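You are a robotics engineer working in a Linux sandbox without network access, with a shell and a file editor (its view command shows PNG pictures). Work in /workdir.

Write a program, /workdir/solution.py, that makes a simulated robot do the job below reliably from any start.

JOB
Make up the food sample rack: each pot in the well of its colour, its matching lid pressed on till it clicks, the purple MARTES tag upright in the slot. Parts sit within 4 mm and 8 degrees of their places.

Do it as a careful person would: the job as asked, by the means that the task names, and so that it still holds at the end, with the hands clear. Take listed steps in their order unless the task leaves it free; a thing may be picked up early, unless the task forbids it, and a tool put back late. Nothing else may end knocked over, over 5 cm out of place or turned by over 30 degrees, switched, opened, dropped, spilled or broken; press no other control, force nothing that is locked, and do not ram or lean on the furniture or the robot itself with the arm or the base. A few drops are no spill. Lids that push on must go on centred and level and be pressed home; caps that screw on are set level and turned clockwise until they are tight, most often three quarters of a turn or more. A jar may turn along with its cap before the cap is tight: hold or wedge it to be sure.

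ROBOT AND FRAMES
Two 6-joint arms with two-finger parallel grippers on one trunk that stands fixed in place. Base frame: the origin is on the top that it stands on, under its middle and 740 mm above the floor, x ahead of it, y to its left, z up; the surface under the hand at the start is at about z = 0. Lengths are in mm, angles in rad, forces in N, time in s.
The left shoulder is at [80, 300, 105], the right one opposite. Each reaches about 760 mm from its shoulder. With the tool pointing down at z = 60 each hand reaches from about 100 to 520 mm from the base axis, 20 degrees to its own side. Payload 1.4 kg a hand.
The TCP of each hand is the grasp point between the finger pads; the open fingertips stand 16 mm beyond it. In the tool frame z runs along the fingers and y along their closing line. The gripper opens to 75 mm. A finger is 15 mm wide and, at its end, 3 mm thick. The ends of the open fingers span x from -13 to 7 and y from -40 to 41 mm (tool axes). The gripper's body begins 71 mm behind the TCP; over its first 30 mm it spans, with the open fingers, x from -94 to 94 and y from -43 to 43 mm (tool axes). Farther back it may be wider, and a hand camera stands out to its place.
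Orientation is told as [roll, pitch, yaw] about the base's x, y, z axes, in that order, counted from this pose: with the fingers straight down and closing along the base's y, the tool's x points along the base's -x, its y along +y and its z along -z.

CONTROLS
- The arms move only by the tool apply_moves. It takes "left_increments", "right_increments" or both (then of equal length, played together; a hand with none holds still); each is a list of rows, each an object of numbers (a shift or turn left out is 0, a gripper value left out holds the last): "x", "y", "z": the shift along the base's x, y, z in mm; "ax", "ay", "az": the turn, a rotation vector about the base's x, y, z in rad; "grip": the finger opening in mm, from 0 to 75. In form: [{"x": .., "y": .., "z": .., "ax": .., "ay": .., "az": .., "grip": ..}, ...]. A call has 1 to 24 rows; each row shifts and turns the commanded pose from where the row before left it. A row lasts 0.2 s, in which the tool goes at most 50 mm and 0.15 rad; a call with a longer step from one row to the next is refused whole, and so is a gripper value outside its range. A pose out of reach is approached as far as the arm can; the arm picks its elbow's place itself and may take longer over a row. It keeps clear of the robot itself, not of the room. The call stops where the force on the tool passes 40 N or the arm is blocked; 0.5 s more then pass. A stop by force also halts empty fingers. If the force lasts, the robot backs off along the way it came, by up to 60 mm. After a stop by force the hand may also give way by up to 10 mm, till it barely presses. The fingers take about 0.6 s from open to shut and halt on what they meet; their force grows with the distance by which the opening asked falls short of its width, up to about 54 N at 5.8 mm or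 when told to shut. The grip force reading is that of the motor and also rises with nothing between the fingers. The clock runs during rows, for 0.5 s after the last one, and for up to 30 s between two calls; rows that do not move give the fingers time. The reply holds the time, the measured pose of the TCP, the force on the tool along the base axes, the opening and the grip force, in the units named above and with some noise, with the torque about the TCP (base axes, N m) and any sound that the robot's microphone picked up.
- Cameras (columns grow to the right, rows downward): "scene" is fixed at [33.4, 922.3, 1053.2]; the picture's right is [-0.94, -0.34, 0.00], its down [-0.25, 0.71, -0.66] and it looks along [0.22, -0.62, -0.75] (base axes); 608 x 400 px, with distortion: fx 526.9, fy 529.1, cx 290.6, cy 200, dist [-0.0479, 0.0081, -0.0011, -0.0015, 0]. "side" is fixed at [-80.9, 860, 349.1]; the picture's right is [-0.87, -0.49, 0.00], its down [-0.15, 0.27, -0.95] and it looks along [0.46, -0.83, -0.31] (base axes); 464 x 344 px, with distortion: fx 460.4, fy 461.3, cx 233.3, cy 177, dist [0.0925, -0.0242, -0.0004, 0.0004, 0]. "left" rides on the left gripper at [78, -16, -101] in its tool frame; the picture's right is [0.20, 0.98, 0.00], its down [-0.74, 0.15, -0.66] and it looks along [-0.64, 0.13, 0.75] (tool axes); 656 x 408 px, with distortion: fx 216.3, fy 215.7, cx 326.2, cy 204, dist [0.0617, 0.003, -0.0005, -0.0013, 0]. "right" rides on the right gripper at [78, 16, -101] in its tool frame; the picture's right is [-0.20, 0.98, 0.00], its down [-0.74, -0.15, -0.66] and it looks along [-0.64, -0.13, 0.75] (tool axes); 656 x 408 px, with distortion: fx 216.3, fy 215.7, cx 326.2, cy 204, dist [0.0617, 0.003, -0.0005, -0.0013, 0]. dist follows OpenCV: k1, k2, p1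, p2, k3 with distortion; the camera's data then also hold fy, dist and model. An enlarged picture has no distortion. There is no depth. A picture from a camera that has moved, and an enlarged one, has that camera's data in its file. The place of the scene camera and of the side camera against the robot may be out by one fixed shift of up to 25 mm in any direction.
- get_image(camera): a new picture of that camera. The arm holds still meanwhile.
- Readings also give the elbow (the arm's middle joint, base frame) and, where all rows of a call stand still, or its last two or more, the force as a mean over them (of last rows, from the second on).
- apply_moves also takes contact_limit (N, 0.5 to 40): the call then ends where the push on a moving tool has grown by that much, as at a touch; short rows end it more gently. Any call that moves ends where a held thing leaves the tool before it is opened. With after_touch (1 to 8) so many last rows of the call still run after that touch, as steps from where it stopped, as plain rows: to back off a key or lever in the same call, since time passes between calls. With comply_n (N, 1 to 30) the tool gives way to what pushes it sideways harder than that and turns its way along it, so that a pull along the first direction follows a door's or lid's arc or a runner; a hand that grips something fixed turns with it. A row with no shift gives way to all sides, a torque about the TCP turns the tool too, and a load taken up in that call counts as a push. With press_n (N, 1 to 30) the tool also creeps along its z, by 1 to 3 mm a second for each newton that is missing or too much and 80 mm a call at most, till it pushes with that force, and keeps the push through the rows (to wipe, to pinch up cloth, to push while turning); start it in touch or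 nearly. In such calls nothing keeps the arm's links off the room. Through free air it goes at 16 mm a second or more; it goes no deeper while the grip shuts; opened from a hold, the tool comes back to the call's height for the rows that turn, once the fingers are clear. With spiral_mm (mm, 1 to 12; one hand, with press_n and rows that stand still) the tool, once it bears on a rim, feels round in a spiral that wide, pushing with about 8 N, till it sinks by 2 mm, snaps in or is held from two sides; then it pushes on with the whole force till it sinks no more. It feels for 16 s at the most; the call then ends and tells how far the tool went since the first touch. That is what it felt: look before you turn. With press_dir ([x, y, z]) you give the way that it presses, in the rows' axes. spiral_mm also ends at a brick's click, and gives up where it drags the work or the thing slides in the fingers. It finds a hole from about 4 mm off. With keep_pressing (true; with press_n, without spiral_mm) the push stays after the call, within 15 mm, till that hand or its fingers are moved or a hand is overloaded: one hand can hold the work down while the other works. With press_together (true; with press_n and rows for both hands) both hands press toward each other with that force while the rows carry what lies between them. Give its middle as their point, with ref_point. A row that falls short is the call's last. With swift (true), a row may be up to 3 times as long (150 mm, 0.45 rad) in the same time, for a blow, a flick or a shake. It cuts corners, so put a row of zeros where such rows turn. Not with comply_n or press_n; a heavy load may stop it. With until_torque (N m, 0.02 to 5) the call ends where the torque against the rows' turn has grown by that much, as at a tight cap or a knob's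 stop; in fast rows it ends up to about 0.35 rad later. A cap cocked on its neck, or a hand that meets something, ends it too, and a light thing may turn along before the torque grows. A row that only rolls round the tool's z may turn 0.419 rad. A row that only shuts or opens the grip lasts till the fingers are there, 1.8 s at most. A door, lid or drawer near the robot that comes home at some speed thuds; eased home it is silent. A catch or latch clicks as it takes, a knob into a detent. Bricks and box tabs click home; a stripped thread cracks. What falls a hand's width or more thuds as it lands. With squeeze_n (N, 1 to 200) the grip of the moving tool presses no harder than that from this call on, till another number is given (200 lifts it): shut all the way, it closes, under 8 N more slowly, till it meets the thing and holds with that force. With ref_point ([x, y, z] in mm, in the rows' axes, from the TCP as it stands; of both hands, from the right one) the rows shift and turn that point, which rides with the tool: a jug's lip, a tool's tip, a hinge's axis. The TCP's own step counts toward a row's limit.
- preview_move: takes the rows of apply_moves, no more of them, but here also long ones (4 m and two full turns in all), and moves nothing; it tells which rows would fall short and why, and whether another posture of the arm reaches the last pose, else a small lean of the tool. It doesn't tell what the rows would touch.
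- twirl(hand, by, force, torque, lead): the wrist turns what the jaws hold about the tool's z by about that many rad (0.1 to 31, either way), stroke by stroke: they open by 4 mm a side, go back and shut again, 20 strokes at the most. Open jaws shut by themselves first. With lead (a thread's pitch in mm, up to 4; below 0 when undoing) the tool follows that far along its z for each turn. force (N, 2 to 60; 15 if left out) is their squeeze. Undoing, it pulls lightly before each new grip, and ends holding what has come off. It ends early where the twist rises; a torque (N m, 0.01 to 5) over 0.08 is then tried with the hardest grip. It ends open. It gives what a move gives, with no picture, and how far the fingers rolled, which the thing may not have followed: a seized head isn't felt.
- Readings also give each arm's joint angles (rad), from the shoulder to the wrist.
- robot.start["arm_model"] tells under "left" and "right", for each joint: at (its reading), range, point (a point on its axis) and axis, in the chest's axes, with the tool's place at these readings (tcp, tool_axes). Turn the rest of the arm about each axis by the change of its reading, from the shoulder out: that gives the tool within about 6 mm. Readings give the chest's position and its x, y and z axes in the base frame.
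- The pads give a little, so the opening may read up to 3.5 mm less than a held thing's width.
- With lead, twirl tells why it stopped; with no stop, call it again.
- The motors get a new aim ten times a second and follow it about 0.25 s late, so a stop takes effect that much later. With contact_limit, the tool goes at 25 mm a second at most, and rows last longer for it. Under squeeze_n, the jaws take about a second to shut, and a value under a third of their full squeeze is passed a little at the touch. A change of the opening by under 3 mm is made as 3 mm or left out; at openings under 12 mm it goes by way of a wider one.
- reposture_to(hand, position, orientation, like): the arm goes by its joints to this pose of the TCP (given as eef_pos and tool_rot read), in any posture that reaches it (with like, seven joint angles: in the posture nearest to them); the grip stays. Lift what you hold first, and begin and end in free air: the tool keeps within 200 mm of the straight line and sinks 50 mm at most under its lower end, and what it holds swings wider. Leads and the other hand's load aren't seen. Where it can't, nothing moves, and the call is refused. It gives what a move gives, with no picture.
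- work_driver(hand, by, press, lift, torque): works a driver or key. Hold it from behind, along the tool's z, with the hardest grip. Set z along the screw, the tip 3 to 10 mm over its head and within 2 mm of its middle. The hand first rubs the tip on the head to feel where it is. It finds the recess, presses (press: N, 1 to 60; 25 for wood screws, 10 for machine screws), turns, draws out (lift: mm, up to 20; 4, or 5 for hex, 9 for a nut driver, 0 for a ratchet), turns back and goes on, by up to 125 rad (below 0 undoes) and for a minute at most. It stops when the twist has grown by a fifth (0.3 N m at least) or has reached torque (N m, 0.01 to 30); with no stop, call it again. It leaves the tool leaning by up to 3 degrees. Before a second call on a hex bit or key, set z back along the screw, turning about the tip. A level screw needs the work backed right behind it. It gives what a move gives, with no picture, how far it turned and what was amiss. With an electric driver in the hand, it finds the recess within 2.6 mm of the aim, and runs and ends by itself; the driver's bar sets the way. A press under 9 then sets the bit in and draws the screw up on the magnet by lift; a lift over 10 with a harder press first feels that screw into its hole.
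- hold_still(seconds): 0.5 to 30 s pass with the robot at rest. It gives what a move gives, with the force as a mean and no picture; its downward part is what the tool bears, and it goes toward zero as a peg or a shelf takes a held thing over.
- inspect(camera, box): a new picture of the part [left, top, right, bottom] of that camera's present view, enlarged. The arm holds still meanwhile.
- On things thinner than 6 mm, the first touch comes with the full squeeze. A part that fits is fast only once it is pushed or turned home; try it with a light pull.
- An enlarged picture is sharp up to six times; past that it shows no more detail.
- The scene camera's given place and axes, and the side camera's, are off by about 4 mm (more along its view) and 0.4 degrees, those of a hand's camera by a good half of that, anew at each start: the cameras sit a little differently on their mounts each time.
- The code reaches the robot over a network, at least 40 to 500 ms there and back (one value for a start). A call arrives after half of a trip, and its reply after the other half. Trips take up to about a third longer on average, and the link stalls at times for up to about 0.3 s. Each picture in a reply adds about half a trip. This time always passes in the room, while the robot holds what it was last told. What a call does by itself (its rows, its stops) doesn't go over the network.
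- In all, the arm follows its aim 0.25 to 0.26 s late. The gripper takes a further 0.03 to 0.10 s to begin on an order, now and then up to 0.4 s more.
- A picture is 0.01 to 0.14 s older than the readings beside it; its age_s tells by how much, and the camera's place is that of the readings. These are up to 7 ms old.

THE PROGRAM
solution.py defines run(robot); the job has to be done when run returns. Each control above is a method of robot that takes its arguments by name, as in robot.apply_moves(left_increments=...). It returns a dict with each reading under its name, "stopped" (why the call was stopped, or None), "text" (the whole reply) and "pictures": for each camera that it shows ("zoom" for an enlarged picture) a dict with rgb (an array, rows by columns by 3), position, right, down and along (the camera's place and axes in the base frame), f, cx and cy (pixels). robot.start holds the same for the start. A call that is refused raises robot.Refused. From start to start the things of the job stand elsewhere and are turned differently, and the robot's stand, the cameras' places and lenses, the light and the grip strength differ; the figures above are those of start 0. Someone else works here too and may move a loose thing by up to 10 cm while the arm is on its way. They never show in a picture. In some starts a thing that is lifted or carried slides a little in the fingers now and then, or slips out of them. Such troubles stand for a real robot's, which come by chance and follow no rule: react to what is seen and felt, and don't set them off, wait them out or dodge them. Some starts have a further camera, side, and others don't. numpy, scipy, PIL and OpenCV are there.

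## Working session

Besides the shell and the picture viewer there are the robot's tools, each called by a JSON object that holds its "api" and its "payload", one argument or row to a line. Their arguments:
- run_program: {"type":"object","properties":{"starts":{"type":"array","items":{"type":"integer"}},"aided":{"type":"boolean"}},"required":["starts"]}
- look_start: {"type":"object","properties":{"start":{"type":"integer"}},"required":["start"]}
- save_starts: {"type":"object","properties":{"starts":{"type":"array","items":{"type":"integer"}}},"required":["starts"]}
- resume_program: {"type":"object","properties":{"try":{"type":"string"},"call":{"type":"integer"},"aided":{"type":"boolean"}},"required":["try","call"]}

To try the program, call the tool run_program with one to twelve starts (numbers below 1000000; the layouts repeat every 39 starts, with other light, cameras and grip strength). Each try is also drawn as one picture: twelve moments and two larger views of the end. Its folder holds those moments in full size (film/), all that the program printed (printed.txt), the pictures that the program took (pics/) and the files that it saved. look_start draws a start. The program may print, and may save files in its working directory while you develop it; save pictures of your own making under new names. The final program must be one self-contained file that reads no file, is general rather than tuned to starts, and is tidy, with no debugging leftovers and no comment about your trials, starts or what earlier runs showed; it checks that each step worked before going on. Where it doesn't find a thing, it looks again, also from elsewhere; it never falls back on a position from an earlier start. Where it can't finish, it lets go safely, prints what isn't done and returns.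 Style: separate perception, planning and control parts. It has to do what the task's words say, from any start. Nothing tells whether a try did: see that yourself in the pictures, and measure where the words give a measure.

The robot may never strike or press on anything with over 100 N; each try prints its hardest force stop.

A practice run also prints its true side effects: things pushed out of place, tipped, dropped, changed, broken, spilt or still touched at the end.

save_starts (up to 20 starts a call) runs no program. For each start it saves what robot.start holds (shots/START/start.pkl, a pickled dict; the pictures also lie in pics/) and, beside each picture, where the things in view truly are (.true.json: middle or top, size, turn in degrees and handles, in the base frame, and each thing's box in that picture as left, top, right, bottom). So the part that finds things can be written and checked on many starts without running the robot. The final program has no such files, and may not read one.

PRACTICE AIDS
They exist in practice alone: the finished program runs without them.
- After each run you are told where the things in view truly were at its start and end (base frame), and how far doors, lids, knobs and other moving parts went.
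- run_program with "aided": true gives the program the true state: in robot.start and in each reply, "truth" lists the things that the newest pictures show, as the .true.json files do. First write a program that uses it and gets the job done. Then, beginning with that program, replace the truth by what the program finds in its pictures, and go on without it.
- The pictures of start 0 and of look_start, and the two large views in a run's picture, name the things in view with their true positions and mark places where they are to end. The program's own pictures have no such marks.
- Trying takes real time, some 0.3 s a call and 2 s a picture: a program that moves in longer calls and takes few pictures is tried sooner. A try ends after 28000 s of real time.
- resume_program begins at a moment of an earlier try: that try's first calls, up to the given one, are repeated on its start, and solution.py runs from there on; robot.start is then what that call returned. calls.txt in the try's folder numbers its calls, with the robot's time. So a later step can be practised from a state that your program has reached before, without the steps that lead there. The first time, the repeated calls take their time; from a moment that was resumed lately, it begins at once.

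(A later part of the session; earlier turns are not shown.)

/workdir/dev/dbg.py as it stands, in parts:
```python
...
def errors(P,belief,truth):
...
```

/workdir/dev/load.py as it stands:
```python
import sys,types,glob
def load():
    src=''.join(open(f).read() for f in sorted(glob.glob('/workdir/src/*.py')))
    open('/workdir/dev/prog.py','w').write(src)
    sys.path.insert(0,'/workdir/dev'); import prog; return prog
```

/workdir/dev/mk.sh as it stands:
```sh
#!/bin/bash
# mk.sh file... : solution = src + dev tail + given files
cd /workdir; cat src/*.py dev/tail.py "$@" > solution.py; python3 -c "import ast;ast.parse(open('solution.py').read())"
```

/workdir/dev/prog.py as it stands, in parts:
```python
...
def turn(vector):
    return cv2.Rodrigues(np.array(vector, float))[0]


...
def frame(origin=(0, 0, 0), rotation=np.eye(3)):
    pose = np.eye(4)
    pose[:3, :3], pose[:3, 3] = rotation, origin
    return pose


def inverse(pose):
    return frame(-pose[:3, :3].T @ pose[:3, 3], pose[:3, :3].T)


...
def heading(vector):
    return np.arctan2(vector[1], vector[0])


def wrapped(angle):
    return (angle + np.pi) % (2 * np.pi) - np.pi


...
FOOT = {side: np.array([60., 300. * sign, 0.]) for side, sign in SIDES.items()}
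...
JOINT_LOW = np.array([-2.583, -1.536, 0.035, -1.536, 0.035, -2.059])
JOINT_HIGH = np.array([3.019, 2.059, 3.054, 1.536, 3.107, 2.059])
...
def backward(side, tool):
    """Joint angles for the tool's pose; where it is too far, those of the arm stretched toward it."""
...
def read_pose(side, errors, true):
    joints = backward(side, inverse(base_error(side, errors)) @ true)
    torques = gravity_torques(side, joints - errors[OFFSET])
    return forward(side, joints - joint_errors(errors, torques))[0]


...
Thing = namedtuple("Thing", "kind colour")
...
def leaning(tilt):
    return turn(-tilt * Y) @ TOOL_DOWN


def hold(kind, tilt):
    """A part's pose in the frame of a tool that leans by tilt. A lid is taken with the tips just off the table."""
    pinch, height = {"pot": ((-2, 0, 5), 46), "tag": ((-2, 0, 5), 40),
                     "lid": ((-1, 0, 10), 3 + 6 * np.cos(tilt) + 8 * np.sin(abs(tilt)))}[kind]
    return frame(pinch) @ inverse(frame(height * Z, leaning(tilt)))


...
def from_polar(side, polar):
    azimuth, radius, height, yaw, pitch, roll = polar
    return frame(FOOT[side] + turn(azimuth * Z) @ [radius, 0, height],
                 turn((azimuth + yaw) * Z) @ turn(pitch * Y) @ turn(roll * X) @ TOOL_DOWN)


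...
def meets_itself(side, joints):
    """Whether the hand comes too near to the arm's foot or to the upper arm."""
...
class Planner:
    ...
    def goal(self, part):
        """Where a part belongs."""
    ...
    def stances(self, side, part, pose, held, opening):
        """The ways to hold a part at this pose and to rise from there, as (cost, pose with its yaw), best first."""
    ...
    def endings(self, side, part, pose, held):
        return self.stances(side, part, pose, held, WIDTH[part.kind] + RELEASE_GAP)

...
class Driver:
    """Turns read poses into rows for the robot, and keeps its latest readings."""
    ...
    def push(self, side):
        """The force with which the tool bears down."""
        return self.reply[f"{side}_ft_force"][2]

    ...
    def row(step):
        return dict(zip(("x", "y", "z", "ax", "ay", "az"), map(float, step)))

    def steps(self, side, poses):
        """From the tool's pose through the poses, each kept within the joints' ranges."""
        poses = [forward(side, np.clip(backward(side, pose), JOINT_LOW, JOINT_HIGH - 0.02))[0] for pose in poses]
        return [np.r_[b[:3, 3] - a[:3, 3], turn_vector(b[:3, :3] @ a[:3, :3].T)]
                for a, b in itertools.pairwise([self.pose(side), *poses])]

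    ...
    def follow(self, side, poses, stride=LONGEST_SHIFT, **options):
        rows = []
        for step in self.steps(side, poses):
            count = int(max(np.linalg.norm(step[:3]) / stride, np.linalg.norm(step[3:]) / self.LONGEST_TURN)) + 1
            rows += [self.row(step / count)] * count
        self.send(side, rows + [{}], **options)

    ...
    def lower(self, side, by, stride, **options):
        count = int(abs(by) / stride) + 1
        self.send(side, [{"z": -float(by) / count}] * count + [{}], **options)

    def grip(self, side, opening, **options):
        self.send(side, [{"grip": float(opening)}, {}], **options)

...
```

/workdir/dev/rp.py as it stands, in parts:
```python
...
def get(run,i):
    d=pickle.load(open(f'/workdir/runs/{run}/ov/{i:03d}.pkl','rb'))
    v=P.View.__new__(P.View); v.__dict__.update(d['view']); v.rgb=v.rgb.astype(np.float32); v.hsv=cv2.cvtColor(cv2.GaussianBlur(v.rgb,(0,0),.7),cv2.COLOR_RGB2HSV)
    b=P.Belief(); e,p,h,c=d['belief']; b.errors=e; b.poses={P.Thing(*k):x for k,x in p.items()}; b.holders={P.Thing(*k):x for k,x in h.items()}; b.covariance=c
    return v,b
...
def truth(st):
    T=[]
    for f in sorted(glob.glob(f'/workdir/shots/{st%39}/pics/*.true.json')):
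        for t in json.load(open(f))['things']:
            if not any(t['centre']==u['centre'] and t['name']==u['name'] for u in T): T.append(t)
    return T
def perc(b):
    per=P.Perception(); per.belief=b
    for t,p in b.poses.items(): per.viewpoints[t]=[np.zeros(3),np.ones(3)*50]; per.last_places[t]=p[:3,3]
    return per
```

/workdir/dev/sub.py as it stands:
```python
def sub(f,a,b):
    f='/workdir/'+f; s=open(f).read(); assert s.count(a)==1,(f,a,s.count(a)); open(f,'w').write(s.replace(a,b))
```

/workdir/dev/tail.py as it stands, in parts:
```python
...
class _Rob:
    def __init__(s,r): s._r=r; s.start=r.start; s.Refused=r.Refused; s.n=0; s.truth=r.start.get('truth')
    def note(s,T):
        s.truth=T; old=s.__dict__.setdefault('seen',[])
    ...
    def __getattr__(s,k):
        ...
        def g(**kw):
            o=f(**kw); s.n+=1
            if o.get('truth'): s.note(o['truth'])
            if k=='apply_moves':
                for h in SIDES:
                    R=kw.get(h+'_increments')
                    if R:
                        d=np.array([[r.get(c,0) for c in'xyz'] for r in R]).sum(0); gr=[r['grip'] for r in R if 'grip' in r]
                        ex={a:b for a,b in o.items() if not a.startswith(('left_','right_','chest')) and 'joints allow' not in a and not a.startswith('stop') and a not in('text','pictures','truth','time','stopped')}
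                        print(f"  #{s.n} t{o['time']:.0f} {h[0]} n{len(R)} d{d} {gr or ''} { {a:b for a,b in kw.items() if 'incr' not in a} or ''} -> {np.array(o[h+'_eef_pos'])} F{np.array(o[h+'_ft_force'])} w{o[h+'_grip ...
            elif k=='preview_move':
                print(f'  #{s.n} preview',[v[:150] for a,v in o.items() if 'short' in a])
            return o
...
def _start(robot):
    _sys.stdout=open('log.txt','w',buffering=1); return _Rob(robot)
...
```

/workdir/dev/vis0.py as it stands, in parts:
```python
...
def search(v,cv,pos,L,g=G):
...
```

```bash
cd /workdir && awk '/===== the red lid/{c++} c==1' runs/015_start0/log.txt | cut -c1-200 | head -90
```

```text
===== the red lid
  #211 preview []
  #212 t270 r n12 d[  66.9 -318.6   -0.4]   -> [ 354.7 -229.4  112.4] F[-0.1 -0.2  0.2] w75.1 g0.0  
 v61 r lre:96 lgr:100 tpu:100 tpi:96 tte:100  play [-4 -3  1  3 -7 -1]
  #214 t272 r n5 d[ -1.   -0.3 -68.8]   -> [ 352.6 -230.6   44.4] F[0.3 0.3 0.3] w75.1 g0.1  
 v62 r lre:100 lgr:100 tpi:100 tte:100  play [ 5  1  3 -1 -7  1]
  #216 t274 r n4 d[  1.    0.3 -28.4]   -> [ 354.3 -230.6   15.8] F[ 0.5 -0.5  1.1] w75.1 g0.1  
 v63 r lre:73 lgr:96 tpi:75 tte:100  play [4 3 0 0 2 0]
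  #218 t276 r n2 d[0 0 0] [0.0] {'squeeze_n': 35} -> [ 353.5 -231.1   14. ] F[-0.1 -0.3 -0.9] w54.5 g31.4  
    TRUTH sample lid [360.0, 121.0, 93.0] yaw 136.0 tilt 0
  #219 t280 r n19 d[  6.5 341.1  87.6]   -> [359.7 109.8 102.6] F[4.8 5.9 2.5] w54.5 g30.4  
 v64 r rwh:96 pre:76 lbl:84 lre:77 tpi:100 tte:94  HELD [ 3.5  0.2 18.6] [ 0.2 -0.2] play [-8  4  0 -5 -6 -3]
    TRUTH sample lid [359.0, 120.0, 76.0] yaw 136.0 tilt 1
  #221 t281 r n2 d[ -0.6   0.1 -15.4]   -> [359.2 108.6  85.6] F[-1.6 -2.9 -0.9] w54.5 g30.8  
    TRUTH sample lid [360.0, 121.0, 79.0] yaw 136.0 tilt 0
  #222 t282 r n1 d[-0.1  1.   1.3]   -> [359.5 109.9  88.4] F[3.9 4.5 1.5] w54.5 g30.7  
 v65 r rwh:98 pre:73 lbl:85 lre:72 tpi:100 tte:98  HELD [ 3.6  0.3 18.7] [-0. -0.] play [-9  3  1 -2 -4 -3]
    TRUTH sample lid [361.0, 123.0, 68.0] yaw 135.0 tilt 8
  #224 t284 r n7 d[  0.   0. -20.]   -> [360.7 112.2  76.5] F[2.  2.2 3.4] w54.5 g30.9  
  #225 t286 r n3 d[ 0.  0. -4.]   -> [360.9 112.2  76.1] F[0.9 1.8 4.3] w54.5 g30.5  
    TRUTH sample lid [361.0, 124.0, 67.0] yaw 135.0 tilt 10
  #226 t287 r n3 d[ 0.  0. -4.]   -> [361.2 112.5  75.7] F[0.7 0.7 4.7] w54.5 g30.7  
    TRUTH sample lid [360.0, 122.0, 78.0] yaw 135.0 tilt 11
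  #227 t288 r n4 d[ 0.  0. 28.]   -> [360.6 111.2  87.2] F[ 0.3 -1.7 -0.9] w54.5 g30.9  
    TRUTH sample lid [359.0, 122.0, 76.0] yaw 135.0 tilt 12
  #228 t289 r n2 d[-1.6 -1.1  0.2]   -> [359.7 110.9  85.4] F[1.7 2.1 0.6] w54.5 g29.8  
  #229 t290 r n1 d[-0.6 -0.6  1.6]   -> [359.1 110.2  86.2] F[2.3 1.7 0.4] w54.5 g30.6  
 v66 r rwh:98 pre:74 lbl:89 lre:12! tpi:98 tte:98  HELD [ 3.6  0.2 18.7] [ 0.2 -0.1] play [-4  3  2 -1 -2 -5]
    TRUTH sample lid [359.0, 123.0, 67.0] yaw 135.0 tilt 11
  #231 t292 r n6 d[  0.    0.  -17.8]   -> [360.1 111.2  76.2] F[1.7 1.5 2. ] w54.5 g30.8  
  #232 t293 r n3 d[ 0.  0. -4.]   -> [360.4 112.5  75.7] F[1.  0.7 2.8] w54.5 g30.9  
    TRUTH meat sample [360.0, 123.0, 38.0] yaw 135.0 tilt 4
    TRUTH sample lid [361.0, 126.0, 67.0] yaw 135.0 tilt 9
  #233 t294 r n3 d[ 0.  0. -4.]   -> [362.  113.6  75. ] F[2.5 2.6 3.6] w54.5 g30.4  
    TRUTH sample lid [357.0, 120.0, 80.0] yaw 135.0 tilt 11
  #234 t296 r n4 d[ 0.   0.  25.8]   -> [357.6 108.8  89.2] F[-0.2 -0.7 -1.2] w54.5 g30.4  
  #235 t297 r n2 d[ 1.6  1.3 -1.7]   -> [359.1 109.9  89.5] F[-2.1 -3.2 -1.3] w54.5 g31.0  
 v67 r rwh:98 pre:73 lbl:85 lre:16! tpi:100 tte:95  HELD [ 3.6  0.3 18.7] [ 0.2 -0.2] play [ 4 -2  0  1  4 -2]
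    TRUTH sample lid [358.0, 121.0, 78.0] yaw 135.0 tilt 12
  #237 t298 r n2 d[ 0.7 -0.3 -2.5]   -> [359.4 109.7  87.5] F[-0.5  1.  -0.3] w54.5 g31.1  
 v68 r rwh:96 pre:74 lbl:89 lre:21! tpi:100 tte:100  HELD [ 3.6  0.3 18.7] [-0.  0.] play [ 9 -1  0  1  1 -3]
  #239 t299 r n2 d[ 1.1 -0.5 -0.4]   -> [360.3 109.9  86.7] F[-0.8 -1.1  0.1] w54.5 g30.3  
  #240 t300 r n1 d[ 0.1 -0.5  0.3]   -> [360.6 110.2  84.9] F[1.8 1.9 0.7] w54.5 g30.2  
  #241 t301 r n1 d[-0.1 -0.8  1.8]   -> [359.9 109.4  86.7] F[-1.4 -1.9 -1.4] w54.5 g30.5  
 v69 r rwh:95 pre:79 lbl:85 lre:16! tpi:100 tte:98  HELD [ 3.6  0.3 18.7] [0.  0.1] play [13 -1 -1  0 -3 -1]
  #243 t302 r n2 d[ 0.8 -0.7  0.3]   -> [360.6 108.8  87.4] F[-0.5 -1.7 -1. ] w54.5 g30.2  
 v70 r rwh:96 pre:75 lbl:93 lre:21! tpi:100 tte:100  HELD [ 3.6  0.3 18.7] [-0.   0.1] play [17 -1 -1  1 -3 -2]
  #245 t304 r n6 d[  0.    0.  -19.4]   -> [362.9 111.5  75.8] F[1.2 1.9 3.2] w54.5 g30.5  
  #246 t305 r n3 d[ 0.  0. -4.]   -> [363.  111.5  75.6] F[1.6 3.7 5.1] w54.5 g30.3  
  #247 t306 r n3 d[ 0.  0. -4.]   -> [362.8 111.6  75.3] F[1.1 3.9 7.8] w54.5 g30.6  
  #248 t308 r n4 d[ 0.   0.  27.4]   -> [361.  108.2  88. ] F[-1.5 -1.  -1.4] w54.5 g30.9  
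Setback: the red lid doesn't go in.
    TRUTH sample lid [264.0, 216.0, 87.0] yaw 134.0 tilt 12
  #249 t310 r n8 d[-94.9  94.2  12. ]   -> [266.4 203.   98.6] F[3.  6.5 0.9] w54.3 g30.3  
 v71 r rwh:91 pre:82 lbl:81 lre:14! tte:98  HELD [ 3.5  0.3 18.7] [0.4 0.3] play [  0  -1  -5 -10 -14 -11]
    TRUTH sample lid [264.0, 218.0, 17.0] yaw 134.0 tilt 12
  #251 t312 r n5 d[ -1.    3.5 -73. ]   -> [265.9 205.9  28.3] F[-0.5  0.3  0.5] w54.3 g30.4  
  #252 t312 r n1 d[-0.4  0.5 -2.2]   -> [265.3 206.   27.6] F[ -3.7 -10.9  -1.6] w54.3 g30.4  
 v72 r rwh:80 pre:62 lre:14!  HELD [ 3.5  0.3 18.8] [-0.2 -0.1] play [-11   4  -3 -11 -13  -4]
    TRUTH sample lid [264.0, 220.0, 16.0] yaw 134.0 tilt 12
  #254 t314 r n2 d[-0.9  1.  -1.3]   -> [265.4 207.8  27.3] F[0.4 1.1 0.8] w54.3 g30.3  
    TRUTH sample lid [263.0, 219.0, 13.0] yaw 134.0 tilt 12
  #255 t315 r n1 d[-0.8 -0.6 -0.8]   -> [264.6 207.   23.8] F[1.  1.7 1.6] w54.3 g30.0  
 v73 r rwh:81 pbl:50! pre:62 lre:25!  HELD [ 3.5  0.3 18.8] [-0.1 -0.1] play [-8  5  1 -4 -8  1]
    TRUTH sample lid [263.0, 219.0, 12.0] yaw 134.0 tilt 10
  #257 t316 r n4 d[ 0.   0.  -8.1]   -> [264.8 206.9  22.7] F[2.  5.4 3.8] w54.3 g30.2  
    TRUTH sample lid [263.0, 219.0, 11.0] yaw 134.0 tilt 8
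  #258 t318 r n3 d[ 0.  0. -4.]   -> [264.6 207.1  21.6] F[1.6 1.7 3.2] w54.3 g29.4  
  #259 t319 r n3 d[ 0.  0. -4.]   -> [265.1 207.   20.4] F[0.4 0.8 4.1] w54.3 g29.3  
  #260 t320 r n2 d[0. 0. 2.]   -> [265.3 207.1  20.5] F[ 0.1 -1.1  4. ] w54.3 g29.6  
    TRUTH sample lid [264.0, 221.0, 7.0] yaw 133.0 tilt 0
  #261 t321 r n2 d[0 0 0] [67.3]  -> [264.6 207.5  15.9] F[ 0.4 -0.3  2. ] w67.2 g0.0  
  #262 t322 r n3 d[ 0.3 -0.3 34. ]   -> [264.9 204.6  39.4] F[-4.1 -9.6 -1.2] w67.2 g0.0  
  #263 t324 r n2 d[0 0 0] [75.0]  -> [264.4 204.8  39.7] F[-0.3  0.1  0.1] w75.1 g0.2  
  #264 t325 r n2 d[0 0 0] [75.0]  -> [264.4 204.8  39.7] F[0.8 0.5 0.4] w75.1 g0.1  
  #265 t326 r n3 d[ 0.3 -0.3 34. ]   -> [265.3 207.1  78.9] F[-1.9 -1.7 -0.6] w75.1 g0.1  
  #266 t327 r n2 d[0 0 0] [75.0]  -> [265.3 207.1  79. ] F[-0.7 -2.1 -0.1] w75.1 g0.0  
 v74 r rwh:98 pre:78 lbl:93 lre:96 tte:100  play [ 9 -1  1  2 -6  0]
```

```bash
cd /workdir && cat dev/crop.py dev/rp.py; python3 dev/crop.py 015_start31 100 0 560 408 3 81 82 86
```

```text
import sys,cv2,numpy as np
# crop.py run x0 y0 x1 y1 cols idx...
run=sys.argv[1]; x0,y0,x1,y1,cols=map(int,sys.argv[2:7]); a=[]
for i in sys.argv[7:]:
    im=cv2.imread(f'/workdir/runs/{run}/ov/{int(i):03d}.jpg')[y0:y1,x0:x1].copy(); cv2.putText(im,i,(4,18),0,.6,(255,255,255),2); a.append(im)
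while len(a)%cols: a.append(a[0]*0)
im=np.vstack([np.hstack(a[i:i+cols]) for i in range(0,len(a),cols)]); k=min(1,1500/im.shape[1])
cv2.imwrite('/workdir/dev/m1.png',cv2.resize(im,None,fx=k,fy=k,interpolation=cv2.INTER_AREA))
import sys,pickle,glob,json,time,os; sys.path.insert(0,'/workdir/dev')
os.environ['OMP_NUM_THREADS']=os.environ['OPENBLAS_NUM_THREADS']='1'
from load import load; P=load(); import numpy as np,cv2,dbg
np.set_printoptions(precision=1,suppress=True,linewidth=200)
def get(run,i):
    d=pickle.load(open(f'/workdir/runs/{run}/ov/{i:03d}.pkl','rb'))
    v=P.View.__new__(P.View); v.__dict__.update(d['view']); v.rgb=v.rgb.astype(np.float32); v.hsv=cv2.cvtColor(cv2.GaussianBlur(v.rgb,(0,0),.7),cv2.COLOR_RGB2HSV)
    b=P.Belief(); e,p,h,c=d['belief']; b.errors=e; b.poses={P.Thing(*k):x for k,x in p.items()}; b.holders={P.Thing(*k):x for k,x in h.items()}; b.covariance=c
    return v,b
def line(s): return ' '.join(f"{t.kind[0]}{t.colour[:2]}:{x.matched*100:.0f}{'' if x.confirmed else '!'}" for t,x in s.items() if x.in_view)
def truth(st):
    T=[]
    for f in sorted(glob.glob(f'/workdir/shots/{st%39}/pics/*.true.json')):
        for t in json.load(open(f))['things']:
            if not any(t['centre']==u['centre'] and t['name']==u['name'] for u in T): T.append(t)
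    return T
def perc(b):
    per=P.Perception(); per.belief=b
    for t,p in b.poses.items(): per.viewpoints[t]=[np.zeros(3),np.ones(3)*50]; per.last_places[t]=p[:3,3]
    return per
```

View /workdir/dev/m1.png

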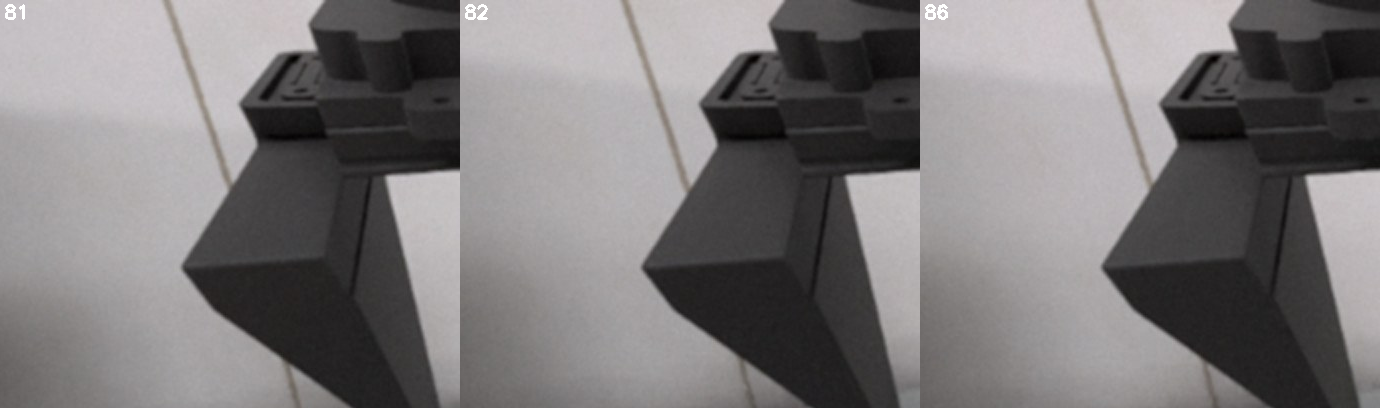

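```bash
cd /workdir && python3 dev/crop.py 015_start31 400 300 900 816 3 81 82 86
```

```text
(no output)
```

View /workdir/dev/m1.png

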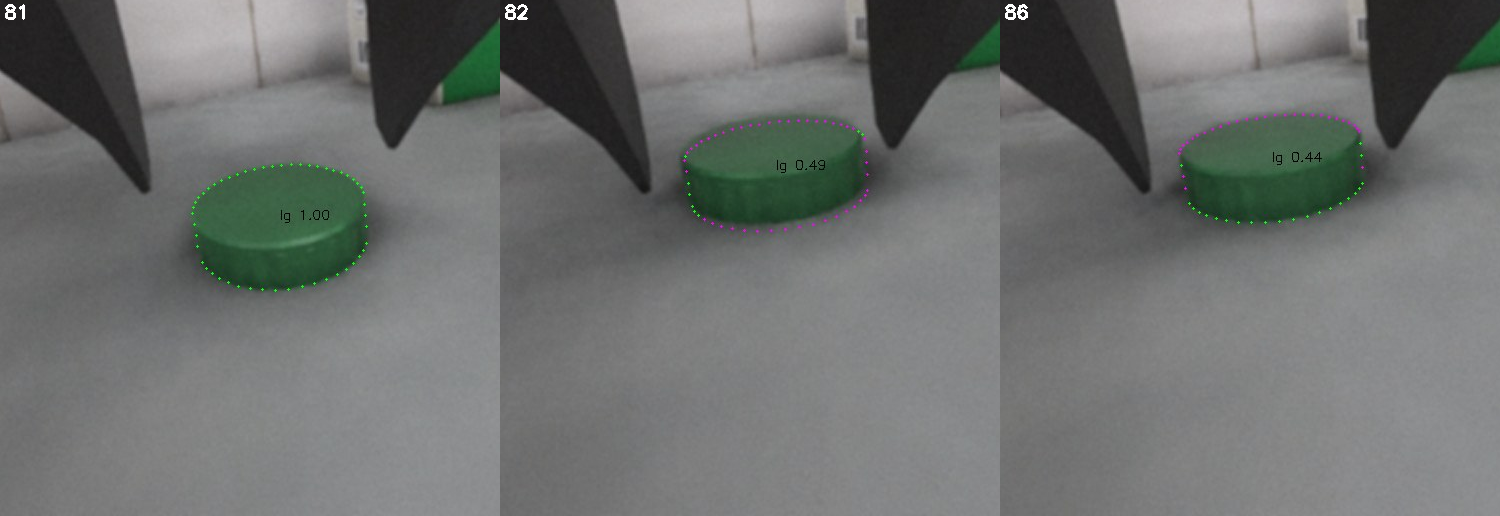

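```bash
cd /workdir && ls runs/015_start25 | head; sed -n 300,304p runs/015_start25/calls.txt | cut -c1-600; ls dev; cat dev/sub.py dev/load.py
```

```text
calls.txt
film
film.png
log.txt
ov
pics
printed.txt
solution.py
300 389.8 s get_image
301 391.1 s apply_moves
302 392.5 s apply_moves
303 394.0 s apply_moves
304 395.4 s apply_moves
__pycache__
ba_006_start14.pkl
ba_006_start21.pkl
ba_006_start4.pkl
cal0.py
cal1.py
cal2.py
cal3.py
cal4.py
colstat.py
crop.py
dbg.py
ex.py
exp1.py
exp2.py
fing0.py
fit_006_start14.pkl
fit_006_start21.pkl
fit_006_start4.pkl
geo0.py
kin.py
kin0.py
load.py
m1.png
m2.png
mk.sh
mont.py
opt_look.py
overview.py
prev0.py
prev1.py
prog.py
rp.py
scene_0.png
scene_12.png
scene_24.png
scene_36.png
sub.py
sum.sh
t1.py
t2.py
t3.py
t4.py
tail.py
v1.py
vis0.py
def sub(f,a,b):
    f='/workdir/'+f; s=open(f).read(); assert s.count(a)==1,(f,a,s.count(a)); open(f,'w').write(s.replace(a,b))
import sys,types,glob
def load():
    src=''.join(open(f).read() for f in sorted(glob.glob('/workdir/src/*.py')))
    open('/workdir/dev/prog.py','w').write(src)
    sys.path.insert(0,'/workdir/dev'); import prog; return prog
```

```bash
cd /workdir && cat dev/prev1.py | head -40; cat > dev/t5.py <<'E'
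from rp import *
import glob
n=len(glob.glob('/workdir/runs/015_start33/ov/*.pkl'))
v,b=get('015_start33',n-1); per=perc(b); pl=P.Planner(per)
lid=P.Thing('lid','blue'); print(b.poses[lid][:3,3], b.errors['right'][:6], np.degrees(b.errors['right'][6:12]))
for side in ['right']:
  for tilt in P.TILTS:
    held=P.hold('lid',tilt)
    st=pl.stances(side,lid,b.poses[lid],held,75)
    az=P.heading(b.poses[lid][:3,3]-P.FOOT[side])
    print(round(np.degrees(tilt)),[(round(c,2),round(np.degrees(P.wrapped(P.heading(s[:3,0])-az)))) for c,s in st], len(pl.endings(side,lid,pl.goal(lid),held)))
    for c,s in st[:1]:
        r=P.read_pose(side,b.errors[side],s@P.inverse(held)); print('   ',r[:3,3],np.degrees(P.backward(side,r)))
E
cd dev && python3 t5.py
```

```text
import sys; sys.path.insert(0,'/workdir/dev')
from kin import *
import pickle,re,collections
np.set_printoptions(suppress=True,linewidth=160)
D=pickle.load(open('/workdir/runs/009_start0/prev.pkl','rb'))
def hull(h,op=75):
    s=SGN[h]; P=[]
    for sy in(-1,1):
        for hh,t in((0,2.5),(8,4),(16,5),(25,6.5),(35,10),(50,17),(70,26),(87,28),(101,28)):
            for x in np.linspace(7,max(-5-.93*hh,-94),2+int(hh/15)): P.append([x,sy*(op/2+t),16-hh,0])
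    for z in(-100,-130,-160): P.append([-44,0,z,30])
    P+= [[-110,0,-166,32],[76,-16*s,-106,22],[40,-8*s,-115,12]]
    return np.array(P)
X=[];Y=[]
for h,(q,az,r,z,dy,tilt),t in D:
    if 'other arm' in t or 'row 1' in t: continue
    p,R,(sh,el,w4,w)=fk(h,q,True); H=hull(h); P=H[:,:3]@R.T+p
    b=np.array([60,300*SGN[h]])
    dr=np.hypot(*(P[:,:2]-b).T); dbase=(np.hypot(dr,np.maximum(P[:,2]-105,0))-H[:,3])
    u=np.clip((P-sh)@(el-sh)/264**2,0,1); dup=np.linalg.norm(P-sh-u[:,None]*(el-sh),axis=1)-H[:,3]
    u=np.clip((P-el)@(w4-el)/252**2,0,1); dfo=np.linalg.norm(P-el-u[:,None]*(w4-el),axis=1)-H[:,3]
    dp=np.hypot(P[:,0],P[:,1])-H[:,3]
    X.append([dbase.min(),dup.min(),dfo.min(),dp.min(),r,dbase.argmin(),dp.argmin(),tilt,z,dy*SGN[h]]);Y.append(bool(t))
X=np.array(X);Y=np.array(Y); near=X[:,4]<=200
for nm,sel,cols in(('base',X[:,3]>120,(0,1)),('pole',(X[:,0]>90)&(X[:,1]>70),(3,))):
    for c in cols:
        print(nm,c)
        for lo in range(0,130,8):
            m=sel&(X[:,c]>=lo)&(X[:,c]<lo+8); print('  ',lo,m.sum(),Y[m].sum(),end=';')
        print()
m=(X[:,0]>70)&(X[:,3]>90)&Y; print(np.round(X[m],1)[:30])
[ 130.7 -381.    -0.2] [ 6.5 -0.5 -3.6 -0.  -0.  -0. ] [-0.8  0.8 -0.2  4.7 -0.7 -0.1]
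-8 [(np.float64(0.19), -45), (np.float64(0.33), -60)] 15
    [ 132.6 -399.9   18.2] [-66.  -18.3 145.3  55.1  88.1  27.2]
0 [(np.float64(0.19), -45)] 15
    [ 134.6 -398.8   19.8] [-61.4 -27.5 148.8  53.7  91.7  31.8]
8 [(np.float64(0.19), -45)] 15
    [ 137.2 -396.7   23.3] [-55.1 -36.5 151.6  53.7  96.5  37.8]
15 [] 15
22 [] 15
29 [] 13
36 [] 13
```

```bash
cd /workdir && python3 - <<'E'
import sys; sys.path.insert(0,'dev')
from sub import sub
sub('dev/tail.py',"            o=f(**kw); s.n+=1\n","            o=f(**kw); s.n+=1\n            if k!='get_image':\n                with open('calls.pkl','ab') as fh: _pk.dump((k,copy.deepcopy(kw),{a:b for a,b in o.items() if a not in('pictures','text')}),fh)\n")
sub('dev/tail.py',"s.truth=r.start.get('truth')\n","s.truth=r.start.get('truth'); _pk.dump(('start',{},{a:b for a,b in r.start.items() if a not in('pictures','text')}),open('calls.pkl','wb'))\n")
E
cat > dev/exp3.py <<'E'


def run(robot):
    r=_start(robot); d=Driver(r); out=[]
    side='right'
    d.follow(side,[from_polar(side,[-0.7,260,140,0,0,0])])
    for rad,tilt,yaw,z in itertools.product((90,100,110,120,130,140,155),(-30,-20,-10,0,10,20),range(-120,121,15),(18,)):
        R=turn((-0.7+np.radians(yaw))*Z)@leaning(np.radians(tilt))
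        T=frame(FOOT[side]+turn(-0.7*Z)@[rad,0,z],R)
        q=backward(side,T)
        if (q<JOINT_LOW).any() or (q>JOINT_HIGH).any(): out.append((rad,tilt,yaw,z,q,'limit')); continue
        mid=frame(FOOT[side]+turn(-0.7*Z)@[230,0,60],R)
        rows=[d.row(s) for s in d.steps(side,[mid,T])]
        o=robot.preview_move(right_increments=rows)
        out.append((rad,tilt,yaw,z,q,o.get('right hand would fall short') or ''))
    _pk.dump(out,open('prev.pkl','wb'))
    # stiffness
    for rad,tilt,yaw in ((250,0,0),(400,20,0),(520,33,0),(330,10,60),(330,10,-60)):
        R=turn((-0.9+np.radians(yaw))*Z)@leaning(np.radians(tilt))
        T=frame(FOOT[side]+turn(-0.9*Z)@[rad,0,120],R)
        d.follow(side,[T]); d.grip(side,0,squeeze_n=10); print('== press',rad,tilt,yaw)
        d.lower(side,85,10); depth=85
        while d.push(side)<16 and depth<190:
            d.lower(side,8,4); depth+=8
        for i in range(depth//16): d.lower(side,-16,8)
E
dev/mk.sh dev/exp3.py; python3 - <<'E'
import sys; sys.path.insert(0,'/workdir/dev')
from rp import *
for st in range(39):
    T=truth(st); ok=True
    pts=[P.FOOT['right']+P.turn(-0.9*P.Z)@[r,0,0] for r in (250,330,400,520)]
    m=min(np.linalg.norm(np.array(t['centre'][:2])-p[:2]) for t in T for p in pts)
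    if m>170: print(st,round(m),end='; ')
E
```

```text
0 302; 1 198; 2 218; 4 197; 8 225; 10 252; 11 283; 14 208; 18 179; 21 304; 22 250; 25 277; 26 230; 27 300; 28 320; 30 199; 32 211; 34 264; 35 231; 36 179; 38 365; 
```

```bash
cd /workdir && sed -i 's/-0\.9+np/-0.35+np/; s/turn(-0\.9\*Z)/turn(-0.35*Z)/' dev/exp3.py && dev/mk.sh dev/exp3.py
```

```text
(no output)
```

{"api": "run_program", "payload": {
  "starts": [38],
  "aided": true
}}

```text
start 38: the program ran to its end; ended at 236 s after 808 calls; force stops 0; side effects: none; picture: runs/016_start38/film.png
truly, at the start (base frame, mm): sample rack middle [326.0, 204.0, 22.0], turned 1.0 degrees; lentil sample middle [342.0, 419.0, 29.0], turned -54.0 degrees; fish sample middle [410.0, 598.0, 29.0], turned 93.0 degrees; meat sample middle [476.0, 476.0, 29.0], turned 175.0 degrees; spinach sample middle [234.0, 396.0, 29.0], turned 180.0 degrees; custard sample middle [189.0, 596.0, 29.0], turned -41.0 degrees; tuesday tag middle [508.0, 106.0, 32.0], turned -94.0 degrees; sample lid middle [233.0, -131.0, 7.0], turned -179.0 degrees; sample lid middle [308.0, 31.0, 7.0], turned -140.0 degrees; sample lid middle [81.0, 118.0, 7.0], turned -95.0 degrees; sample lid middle [448.0, -8.0, 7.0], turned -68.0 degrees; sample lid middle [498.0, -122.0, 7.0], turned -112.0 degrees; monday tag middle [521.0, 276.0, 32.0], turned -94.0 degrees; thursday tag middle [515.0, 191.0, 32.0], turned -94.0 degrees; tag holder middle [515.0, 191.0, 12.0], turned -94.0 degrees; leaflet middle [690.0, 235.0, 133.0], turned -82.0 degrees
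truly, at the end (base frame, mm): sample rack middle [326.0, 204.0, 22.0], turned 1.0 degrees; lentil sample middle [342.0, 419.0, 29.0], turned -54.0 degrees; fish sample middle [410.0, 598.0, 29.0], turned 93.0 degrees; meat sample middle [476.0, 476.0, 29.0], turned 175.0 degrees; spinach sample middle [234.0, 396.0, 29.0], turned 180.0 degrees; custard sample middle [189.0, 596.0, 29.0], turned -41.0 degrees; tuesday tag middle [508.0, 106.0, 32.0], turned -94.0 degrees; sample lid middle [233.0, -131.0, 7.0], turned -179.0 degrees; sample lid middle [308.0, 31.0, 7.0], turned -140.0 degrees; sample lid middle [81.0, 118.0, 7.0], turned -95.0 degrees; sample lid middle [448.0, -8.0, 7.0], turned -68.0 degrees; sample lid middle [498.0, -122.0, 7.0], turned -112.0 degrees; monday tag middle [521.0, 276.0, 32.0], turned -94.0 degrees; thursday tag middle [515.0, 191.0, 32.0], turned -94.0 degrees; tag holder middle [515.0, 191.0, 12.0], turned -94.0 degrees; leaflet middle [690.0, 235.0, 133.0], turned -82.0 degrees
```

```bash
cd /workdir && cat > dev/t6.py <<'E'
from rp import *
import re
D=pickle.load(open('/workdir/runs/016_start38/prev.pkl','rb'))
def ch(q,t):
    if t=='limit': return '  L'
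    mine=P.meets_itself('right',q)
    if not t: return '  .' if not mine else '  o'
    m=re.search(r'short by ([\d.]+)',t); k='b' if 'body' in t else '?'
    return ('%2d'%min(float(m.group(1)),99))+(k if mine else k.upper())
for rad in (90,100,110,120,130,140,155):
    print('rad',rad,'    '+' '.join('%3d'%y for y in range(-120,121,15)))
    for tilt in (-30,-20,-10,0,10,20):
        print('   tilt %3d'%tilt,' '.join(ch(q,t) for r,ti,y,z,q,t in D if r==rad and ti==tilt))
E
cd dev; python3 t6.py; sed -n '/== press/,$p' ../runs/016_start38/log.txt | cut -c1-130 | head -45
```

```text
rad 90     -120 -105 -90 -75 -60 -45 -30 -15   0  15  30  45  60  75  90 105 120
   tilt -30 99b 76b 55b 40b 36b 25b 14b  6b 12b 18b 14b 17b 12b  9b 24b 33b 45b
   tilt -20 76b 72b 53b 39b 36b 27b 17b 15b 33b 37b 33b 26b  9b 22b 30b 38b 55b
   tilt -10 64b 56b 47b 39b 36b 29b 24b 30b 53b 57b 51b 32b 17b 31b 33b 43b 61b
   tilt   0 64b 46b 43b 39b 33b 32b 29b 45b 69b 70b 62b 29b 26b 37b 36b 44b 63b
   tilt  10 60b 46b 40b 43b 37b 33b 33b 65b 89b 90b 73b 38b 37b 42b 38b 46b 60b
   tilt  20   L 43b 38b 46b 45b 36b 35b 82b 99b 99b 84b 27b 45b 43b 38b 44b   L
rad 100     -120 -105 -90 -75 -60 -45 -30 -15   0  15  30  45  60  75  90 105 120
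   tilt -30 98b 66b 43b 31b 26b 14b  4B   o   o  8b  5b  7b   o   o 12b 21b 32b
   tilt -20 71b 63b 40b 29b 26b 17b  7B  6b 24b 28b 23b 17b   o 10b 19b 27b 45b
   tilt -10 53b 50b 38b 29b 26b 20B 14b 20b 43b 46b 41b 21b  4b 20b 21b 31b 51b
   tilt   0 53b 38b 35b 29b 23b 23b 20b 36b 60b 61b 53b 20b 16b 27b 25b 34b 51b
   tilt  10 50b 35b 29b 34b 26b 24b 24b 56b 80b 81b 64b 28b 26b 31b 28b 35b 50b
   tilt  20   L 34b 29b 35b 35b 27b 26b 72b 99b 98b 75b 14b 33b 32b 28b 34b   L
rad 110     -120 -105 -90 -75 -60 -45 -30 -15   0  15  30  45  60  75  90 105 120
   tilt -30 87b 57b 33b 21b 16B  4B   .   .   o   o   o   o   .   o   o  8b 19b
   tilt -20 67b 53b 30b 21b 16B  7B   .   o 14b 18b 14b  8b   .   o  6b 15b 33b
   tilt -10 42b 41b 30b 18b 16b 11B  4b 10b 33b 37b 32b 11b   o  8b 11b 21b 40b
   tilt   0 43b 30b 25b 20b 15b 13B  9b 26b 50b 52b 43b 11b  4b 16b 15b 23b 40b
   tilt  10 39b 25b 21b 22b 16b 16b 14b 47b 71b 72b 54b 18b 15b 20b 17b 25b 39b
   tilt  20   L 23b 18b 25b 23b 18b 16b 63b 91b 89b 66b   o 22b 21b 17b 23b   L
rad 120     -120 -105 -90 -75 -60 -45 -30 -15   0  15  30  45  60  75  90 105 120
   tilt -30 78b 47b 24b 12B  6B   .   .   .   .   .   .   .   .   .   o   o   o
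   tilt -20 62b 44b 21b 11b  7B   .   .   .  5b  8b  5b   o   .   o   o   o 20b
   tilt -10 33b 34b 19b  8b  8B   .   .   o 23b 27b 22b   o   .   o   o  9b 28b
   tilt   0 33b 22b 16b  8b  5b  4B   o 17b 43b 44b 33b   o   o   o   o 13b 30b
   tilt  10 29b 15b 11b 11b  6b  6B  5b 36b 60b 62b 44b  9b   o  7b  6b 14b 29b
   tilt  20   L 13b  8b 13b 11b 10b  8b 53b 82b 82b 56b   o  9b 10b  7b 13b   L
rad 130     -120 -105 -90 -75 -60 -45 -30 -15   0  15  30  45  60  75  90 105 120
   tilt -30 69b 37b 15B  3B   .   .   .   .   .   .   .   .   .   .   .   o   o
   tilt -20 57b 36b 11b   .   .   .   .   .   .   o   .   .   .   .   o   o  6b
   tilt -10 27b 27b 10b   .   .   .   .   . 14b 16b 12b   o   .   .   o   o 16b
   tilt   0 21b 14b  7b   o   .   .   .  8b 33b 35b 24b   o   .   o   o   o 19b
   tilt  10 19b  5b   o   o   o   .   o 27b 51b 52b 34b   o   o   o   o  3b 18b
   tilt  20   L   o   o   o   o   o   o 44b 75b 73b 47b   o   o   o   o  3b   L
rad 140     -120 -105 -90 -75 -60 -45 -30 -15   0  15  30  45  60  75  90 105 120
   tilt -30 59b 25B  8B   .   .   .   .   .   .   .   .   .   .   .   .   .   o
   tilt -20 51b 25B  6B   .   .   .   .   .   .   .   .   .   .   .   .   .   o
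   tilt -10 22b 17B   .   .   .   .   .   .   o  8b  3b   .   .   .   .   .  5b
   tilt   0  9b  6B   .   .   .   .   .   o 22b 24b 14b   o   .   .   .   .  9b
   tilt  10  9b   .   .   .   .   .   . 18b 42b 44b 26b   o   .   .   .   .  8b
   tilt  20   L   .   .   .   .   .   o 36b 64b 62b 37b   o   .   .   .   .   L
rad 155     -120 -105 -90 -75 -60 -45 -30 -15   0  15  30  45  60  75  90 105 120
   tilt -30 44B  9B   .   .   .   .   .   .   .   .   .   .   .   .   .   .   .
   tilt -20 40B  9B   .   .   .   .   .   .   .   .   .   .   .   .   .   .   .
   tilt -10 15B  7B   .   .   .   .   .   .   .   .   .   .   .   .   .   .   .
   tilt   0   .   .   .   .   .   .   .   .  7b  8b   o   .   .   .   .   .   .
   tilt  10   .   .   .   .   .   .   .  4b 29b 30b 11b   .   .   .   .   .   .
   tilt  20   L   .   .   .   .   .   . 21b 50b 47b 23b   .   .   .   .   .   L
== press 250 0 0
  #4 t82 r n10 d[  0.   0. -85.]   -> [ 298.  -388.8   37.3] F[ 0.2 -0.1  0.8] w0.4 g0.0  
  #5 t84 r n4 d[ 0.  0. -8.]   -> [ 297.9 -388.7   28.6] F[0.  0.5 1.7] w0.4 g0.0  
  #6 t85 r n4 d[ 0.  0. -8.]   -> [ 297.7 -388.8   20.4] F[-0.4  0.5  0.2] w0.4 g0.2  
  #7 t86 r n4 d[ 0.  0. -8.]   -> [ 297.7 -389.    15.4] F[ 2.4 -0.9  4.7] w0.0 g0.0  
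  #8 t88 r n4 d[ 0.  0. -8.]   -> [ 297.7 -388.7   14.7] F[ 0.7 -0.2 10.5] w0.0 g0.2  
  #9 t89 r n4 d[ 0.  0. -8.]   -> [ 297.7 -388.5   14.2] F[ 0.1 -1.6 16. ] w0.0 g0.1  
  #10 t91 r n4 d[ 0.  0. 16.]   -> [ 297.6 -388.3   15.4] F[-0.2  0.7  3.3] w0.0 g0.0  
  #11 t92 r n4 d[ 0.  0. 16.]   -> [ 295.7 -387.3   24.5] F[-1.   0.5 -0.5] w0.4 g0.1  
  #12 t93 r n4 d[ 0.  0. 16.]   -> [ 295.7 -387.8   40.8] F[0.5 0.1 0.1] w0.4 g0.0  
  #13 t95 r n4 d[ 0.  0. 16.]   -> [ 295.1 -386.9   56.5] F[-2.   1.  -1.1] w0.4 g0.1  
  #14 t96 r n4 d[ 0.  0. 16.]   -> [ 297.5 -388.    71.5] F[ 5.1 -2.   0.4] w0.4 g0.1  
  #15 t98 r n4 d[ 0.  0. 16.]   -> [ 295.5 -388.    87.4] F[ 0.4 -0.2 -0.4] w0.4 g0.1  
  #16 t99 r n4 d[ 0.  0. 16.]   -> [ 296.7 -388.   103.9] F[ 0.   0.5 -1.5] w0.4 g0.0  
  #17 t101 r n5 d[139.  -49.2  16.1]   -> [ 437.3 -438.9  123.6] F[-2.3  0.5 -0.1] w0.4 g0.0  
  #18 t102 r n2 d[0 0 0] [0.0] {'squeeze_n': 10} -> [ 437.3 -438.9  123.6] F[-2.8  0.5 -0.7] w0.4 g0.0  
== press 400 20 0
  #19 t104 r n10 d[  0.   0. -85.]   -> [ 437.  -437.7   40.5] F[-0.8 -0.8 -0.1] w0.4 g0.1  
  #20 t106 r n4 d[ 0.  0. -8.]   -> [ 436.6 -437.7   31.8] F[-0.1  0.5  1.4] w0.4 g0.1  
  #21 t107 r n4 d[ 0.  0. -8.]   -> [ 437.  -437.5   24.3] F[-0.5 -1.   1.3] w0.4 g0.1  
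  #22 t108 r n4 d[ 0.  0. -8.]   -> [ 437.6 -437.2   15.7] F[0.4 0.3 1.3] w0.4 g0.1  
  #23 t110 r n4 d[ 0.  0. -8.]   -> [ 437.6 -437.2    7.6] F[ 0.1 -0.8  1.1] w0.4 g0.0  
  #24 t111 r n4 d[ 0.  0. -8.]   -> [ 437.1 -437.7   -1. ] F[0.1 0.1 0.7] w0.4 g0.1  
  #25 t113 r n4 d[ 0.  0. -8.]   -> [ 436.6 -438.1   -8.4] F[-0.1  0.4  1.4] w0.4 g0.1  
  #26 t114 r n4 d[ 0.  0. -8.]   -> [ 436.7 -438.3  -17. ] F[-1.5  0.7  0.7] w0.4 g0.2  
  #27 t116 r n4 d[ 0.  0. -8.]   -> [ 437.7 -437.7  -24.3] F[-0.1  0.1 -0.2] w0.4 g0.0  
  #28 t117 r n4 d[ 0.  0. -8.]   -> [ 437.7 -438.3  -31.8] F[-0.9  0.3 -0.3] w0.4 g0.0  
  #29 t118 r n4 d[ 0.  0. -8.]   -> [ 437.2 -437.9  -39.5] F[-1.2  0.9  1.3] w0.0 g0.0  
  #30 t120 r n4 d[ 0.  0. -8.]   -> [ 441.1 -440.2  -44.3] F[0.3 0.1 2.8] w0.0 g0.1  
  #31 t121 r n4 d[ 0.  0. -8.]   -> [ 441.6 -442.1  -52.9] F[ 0.  -0.4  2.1] w0.0 g0.1  
  #32 t123 r n4 d[ 0.  0. -8.]   -> [ 441.8 -442.2  -53.4] F[-0.3 -1.1  5.7] w0.0 g0.0  
  #33 t124 r n4 d[ 0.  0. -8.]   -> [ 442.2 -442.5  -56.4] F[-0.5 -0.1  9.4] w0.4 g0.0  
  #34 t125 r n4 d[ 0.  0. 16.]   -> [ 442.2 -442.4  -55.3] F[ 2.7 -3.1 -1.5] w0.0 g0.0  
  #35 t127 r n4 d[ 0.  0. 16.]   -> [ 436.4 -441.2  -46.9] F[-0.2 -0.6 -0.8] w0.0 g0.0  
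  #36 t128 r n4 d[ 0.  0. 16.]   -> [ 435.  -439.   -31.1] F[-0.6  0.1 -0.6] w0.4 g0.0  
  #37 t130 r n4 d[ 0.  0. 16.]   -> [ 435.3 -438.7  -14.8] F[-1.7 -0.1 -1. ] w0.4 g0.0  
  #38 t131 r n4 d[ 0.  0. 16.]   -> [ 434.7 -438.2    0.2] F[ 0.4  0.2 -0.9] w0.4 g0.1  
  #39 t132 r n4 d[ 0.  0. 16.]   -> [ 434.3 -438.1   16.5] F[-0.8  0.  -0.9] w0.4 g0.1  
  #40 t134 r n4 d[ 0.  0. 16.]   -> [ 434.6 -438.4   31.4] F[ 0.2  0.7 -2.5] w0.4 g0.1  
  #41 t135 r n4 d[ 0.  0. 16.]   -> [ 435.7 -438.    47.8] F[ 0.8 -0.8  0.1] w0.4 g0.2  
  #42 t137 r n4 d[ 0.  0. 16.]   -> [ 435.5 -438.    64.2] F[ 0.2 -0.9 -0.2] w0.4 g0.1  
  #43 t138 r n4 d[ 0.  0. 16.]   -> [ 436.3 -438.2   78.2] F[ 0.  -0.2 -0.7] w0.4 g0.1  
  #44 t140 r n4 d[ 0.  0. 16.]   -> [ 434.9 -437.6   94.9] F[ 0.1  0.1 -1.3] w0.4 g0.0  
  #45 t141 r n4 d[ 0.  0. 16.]   -> [ 434.8 -437.6  111.8] F[-0.1  0.1 -1.3] w0.4 g0.1  
    TRUTH pot box [730.0, -280.0, 65.0] yaw -98.0 tilt 0
```

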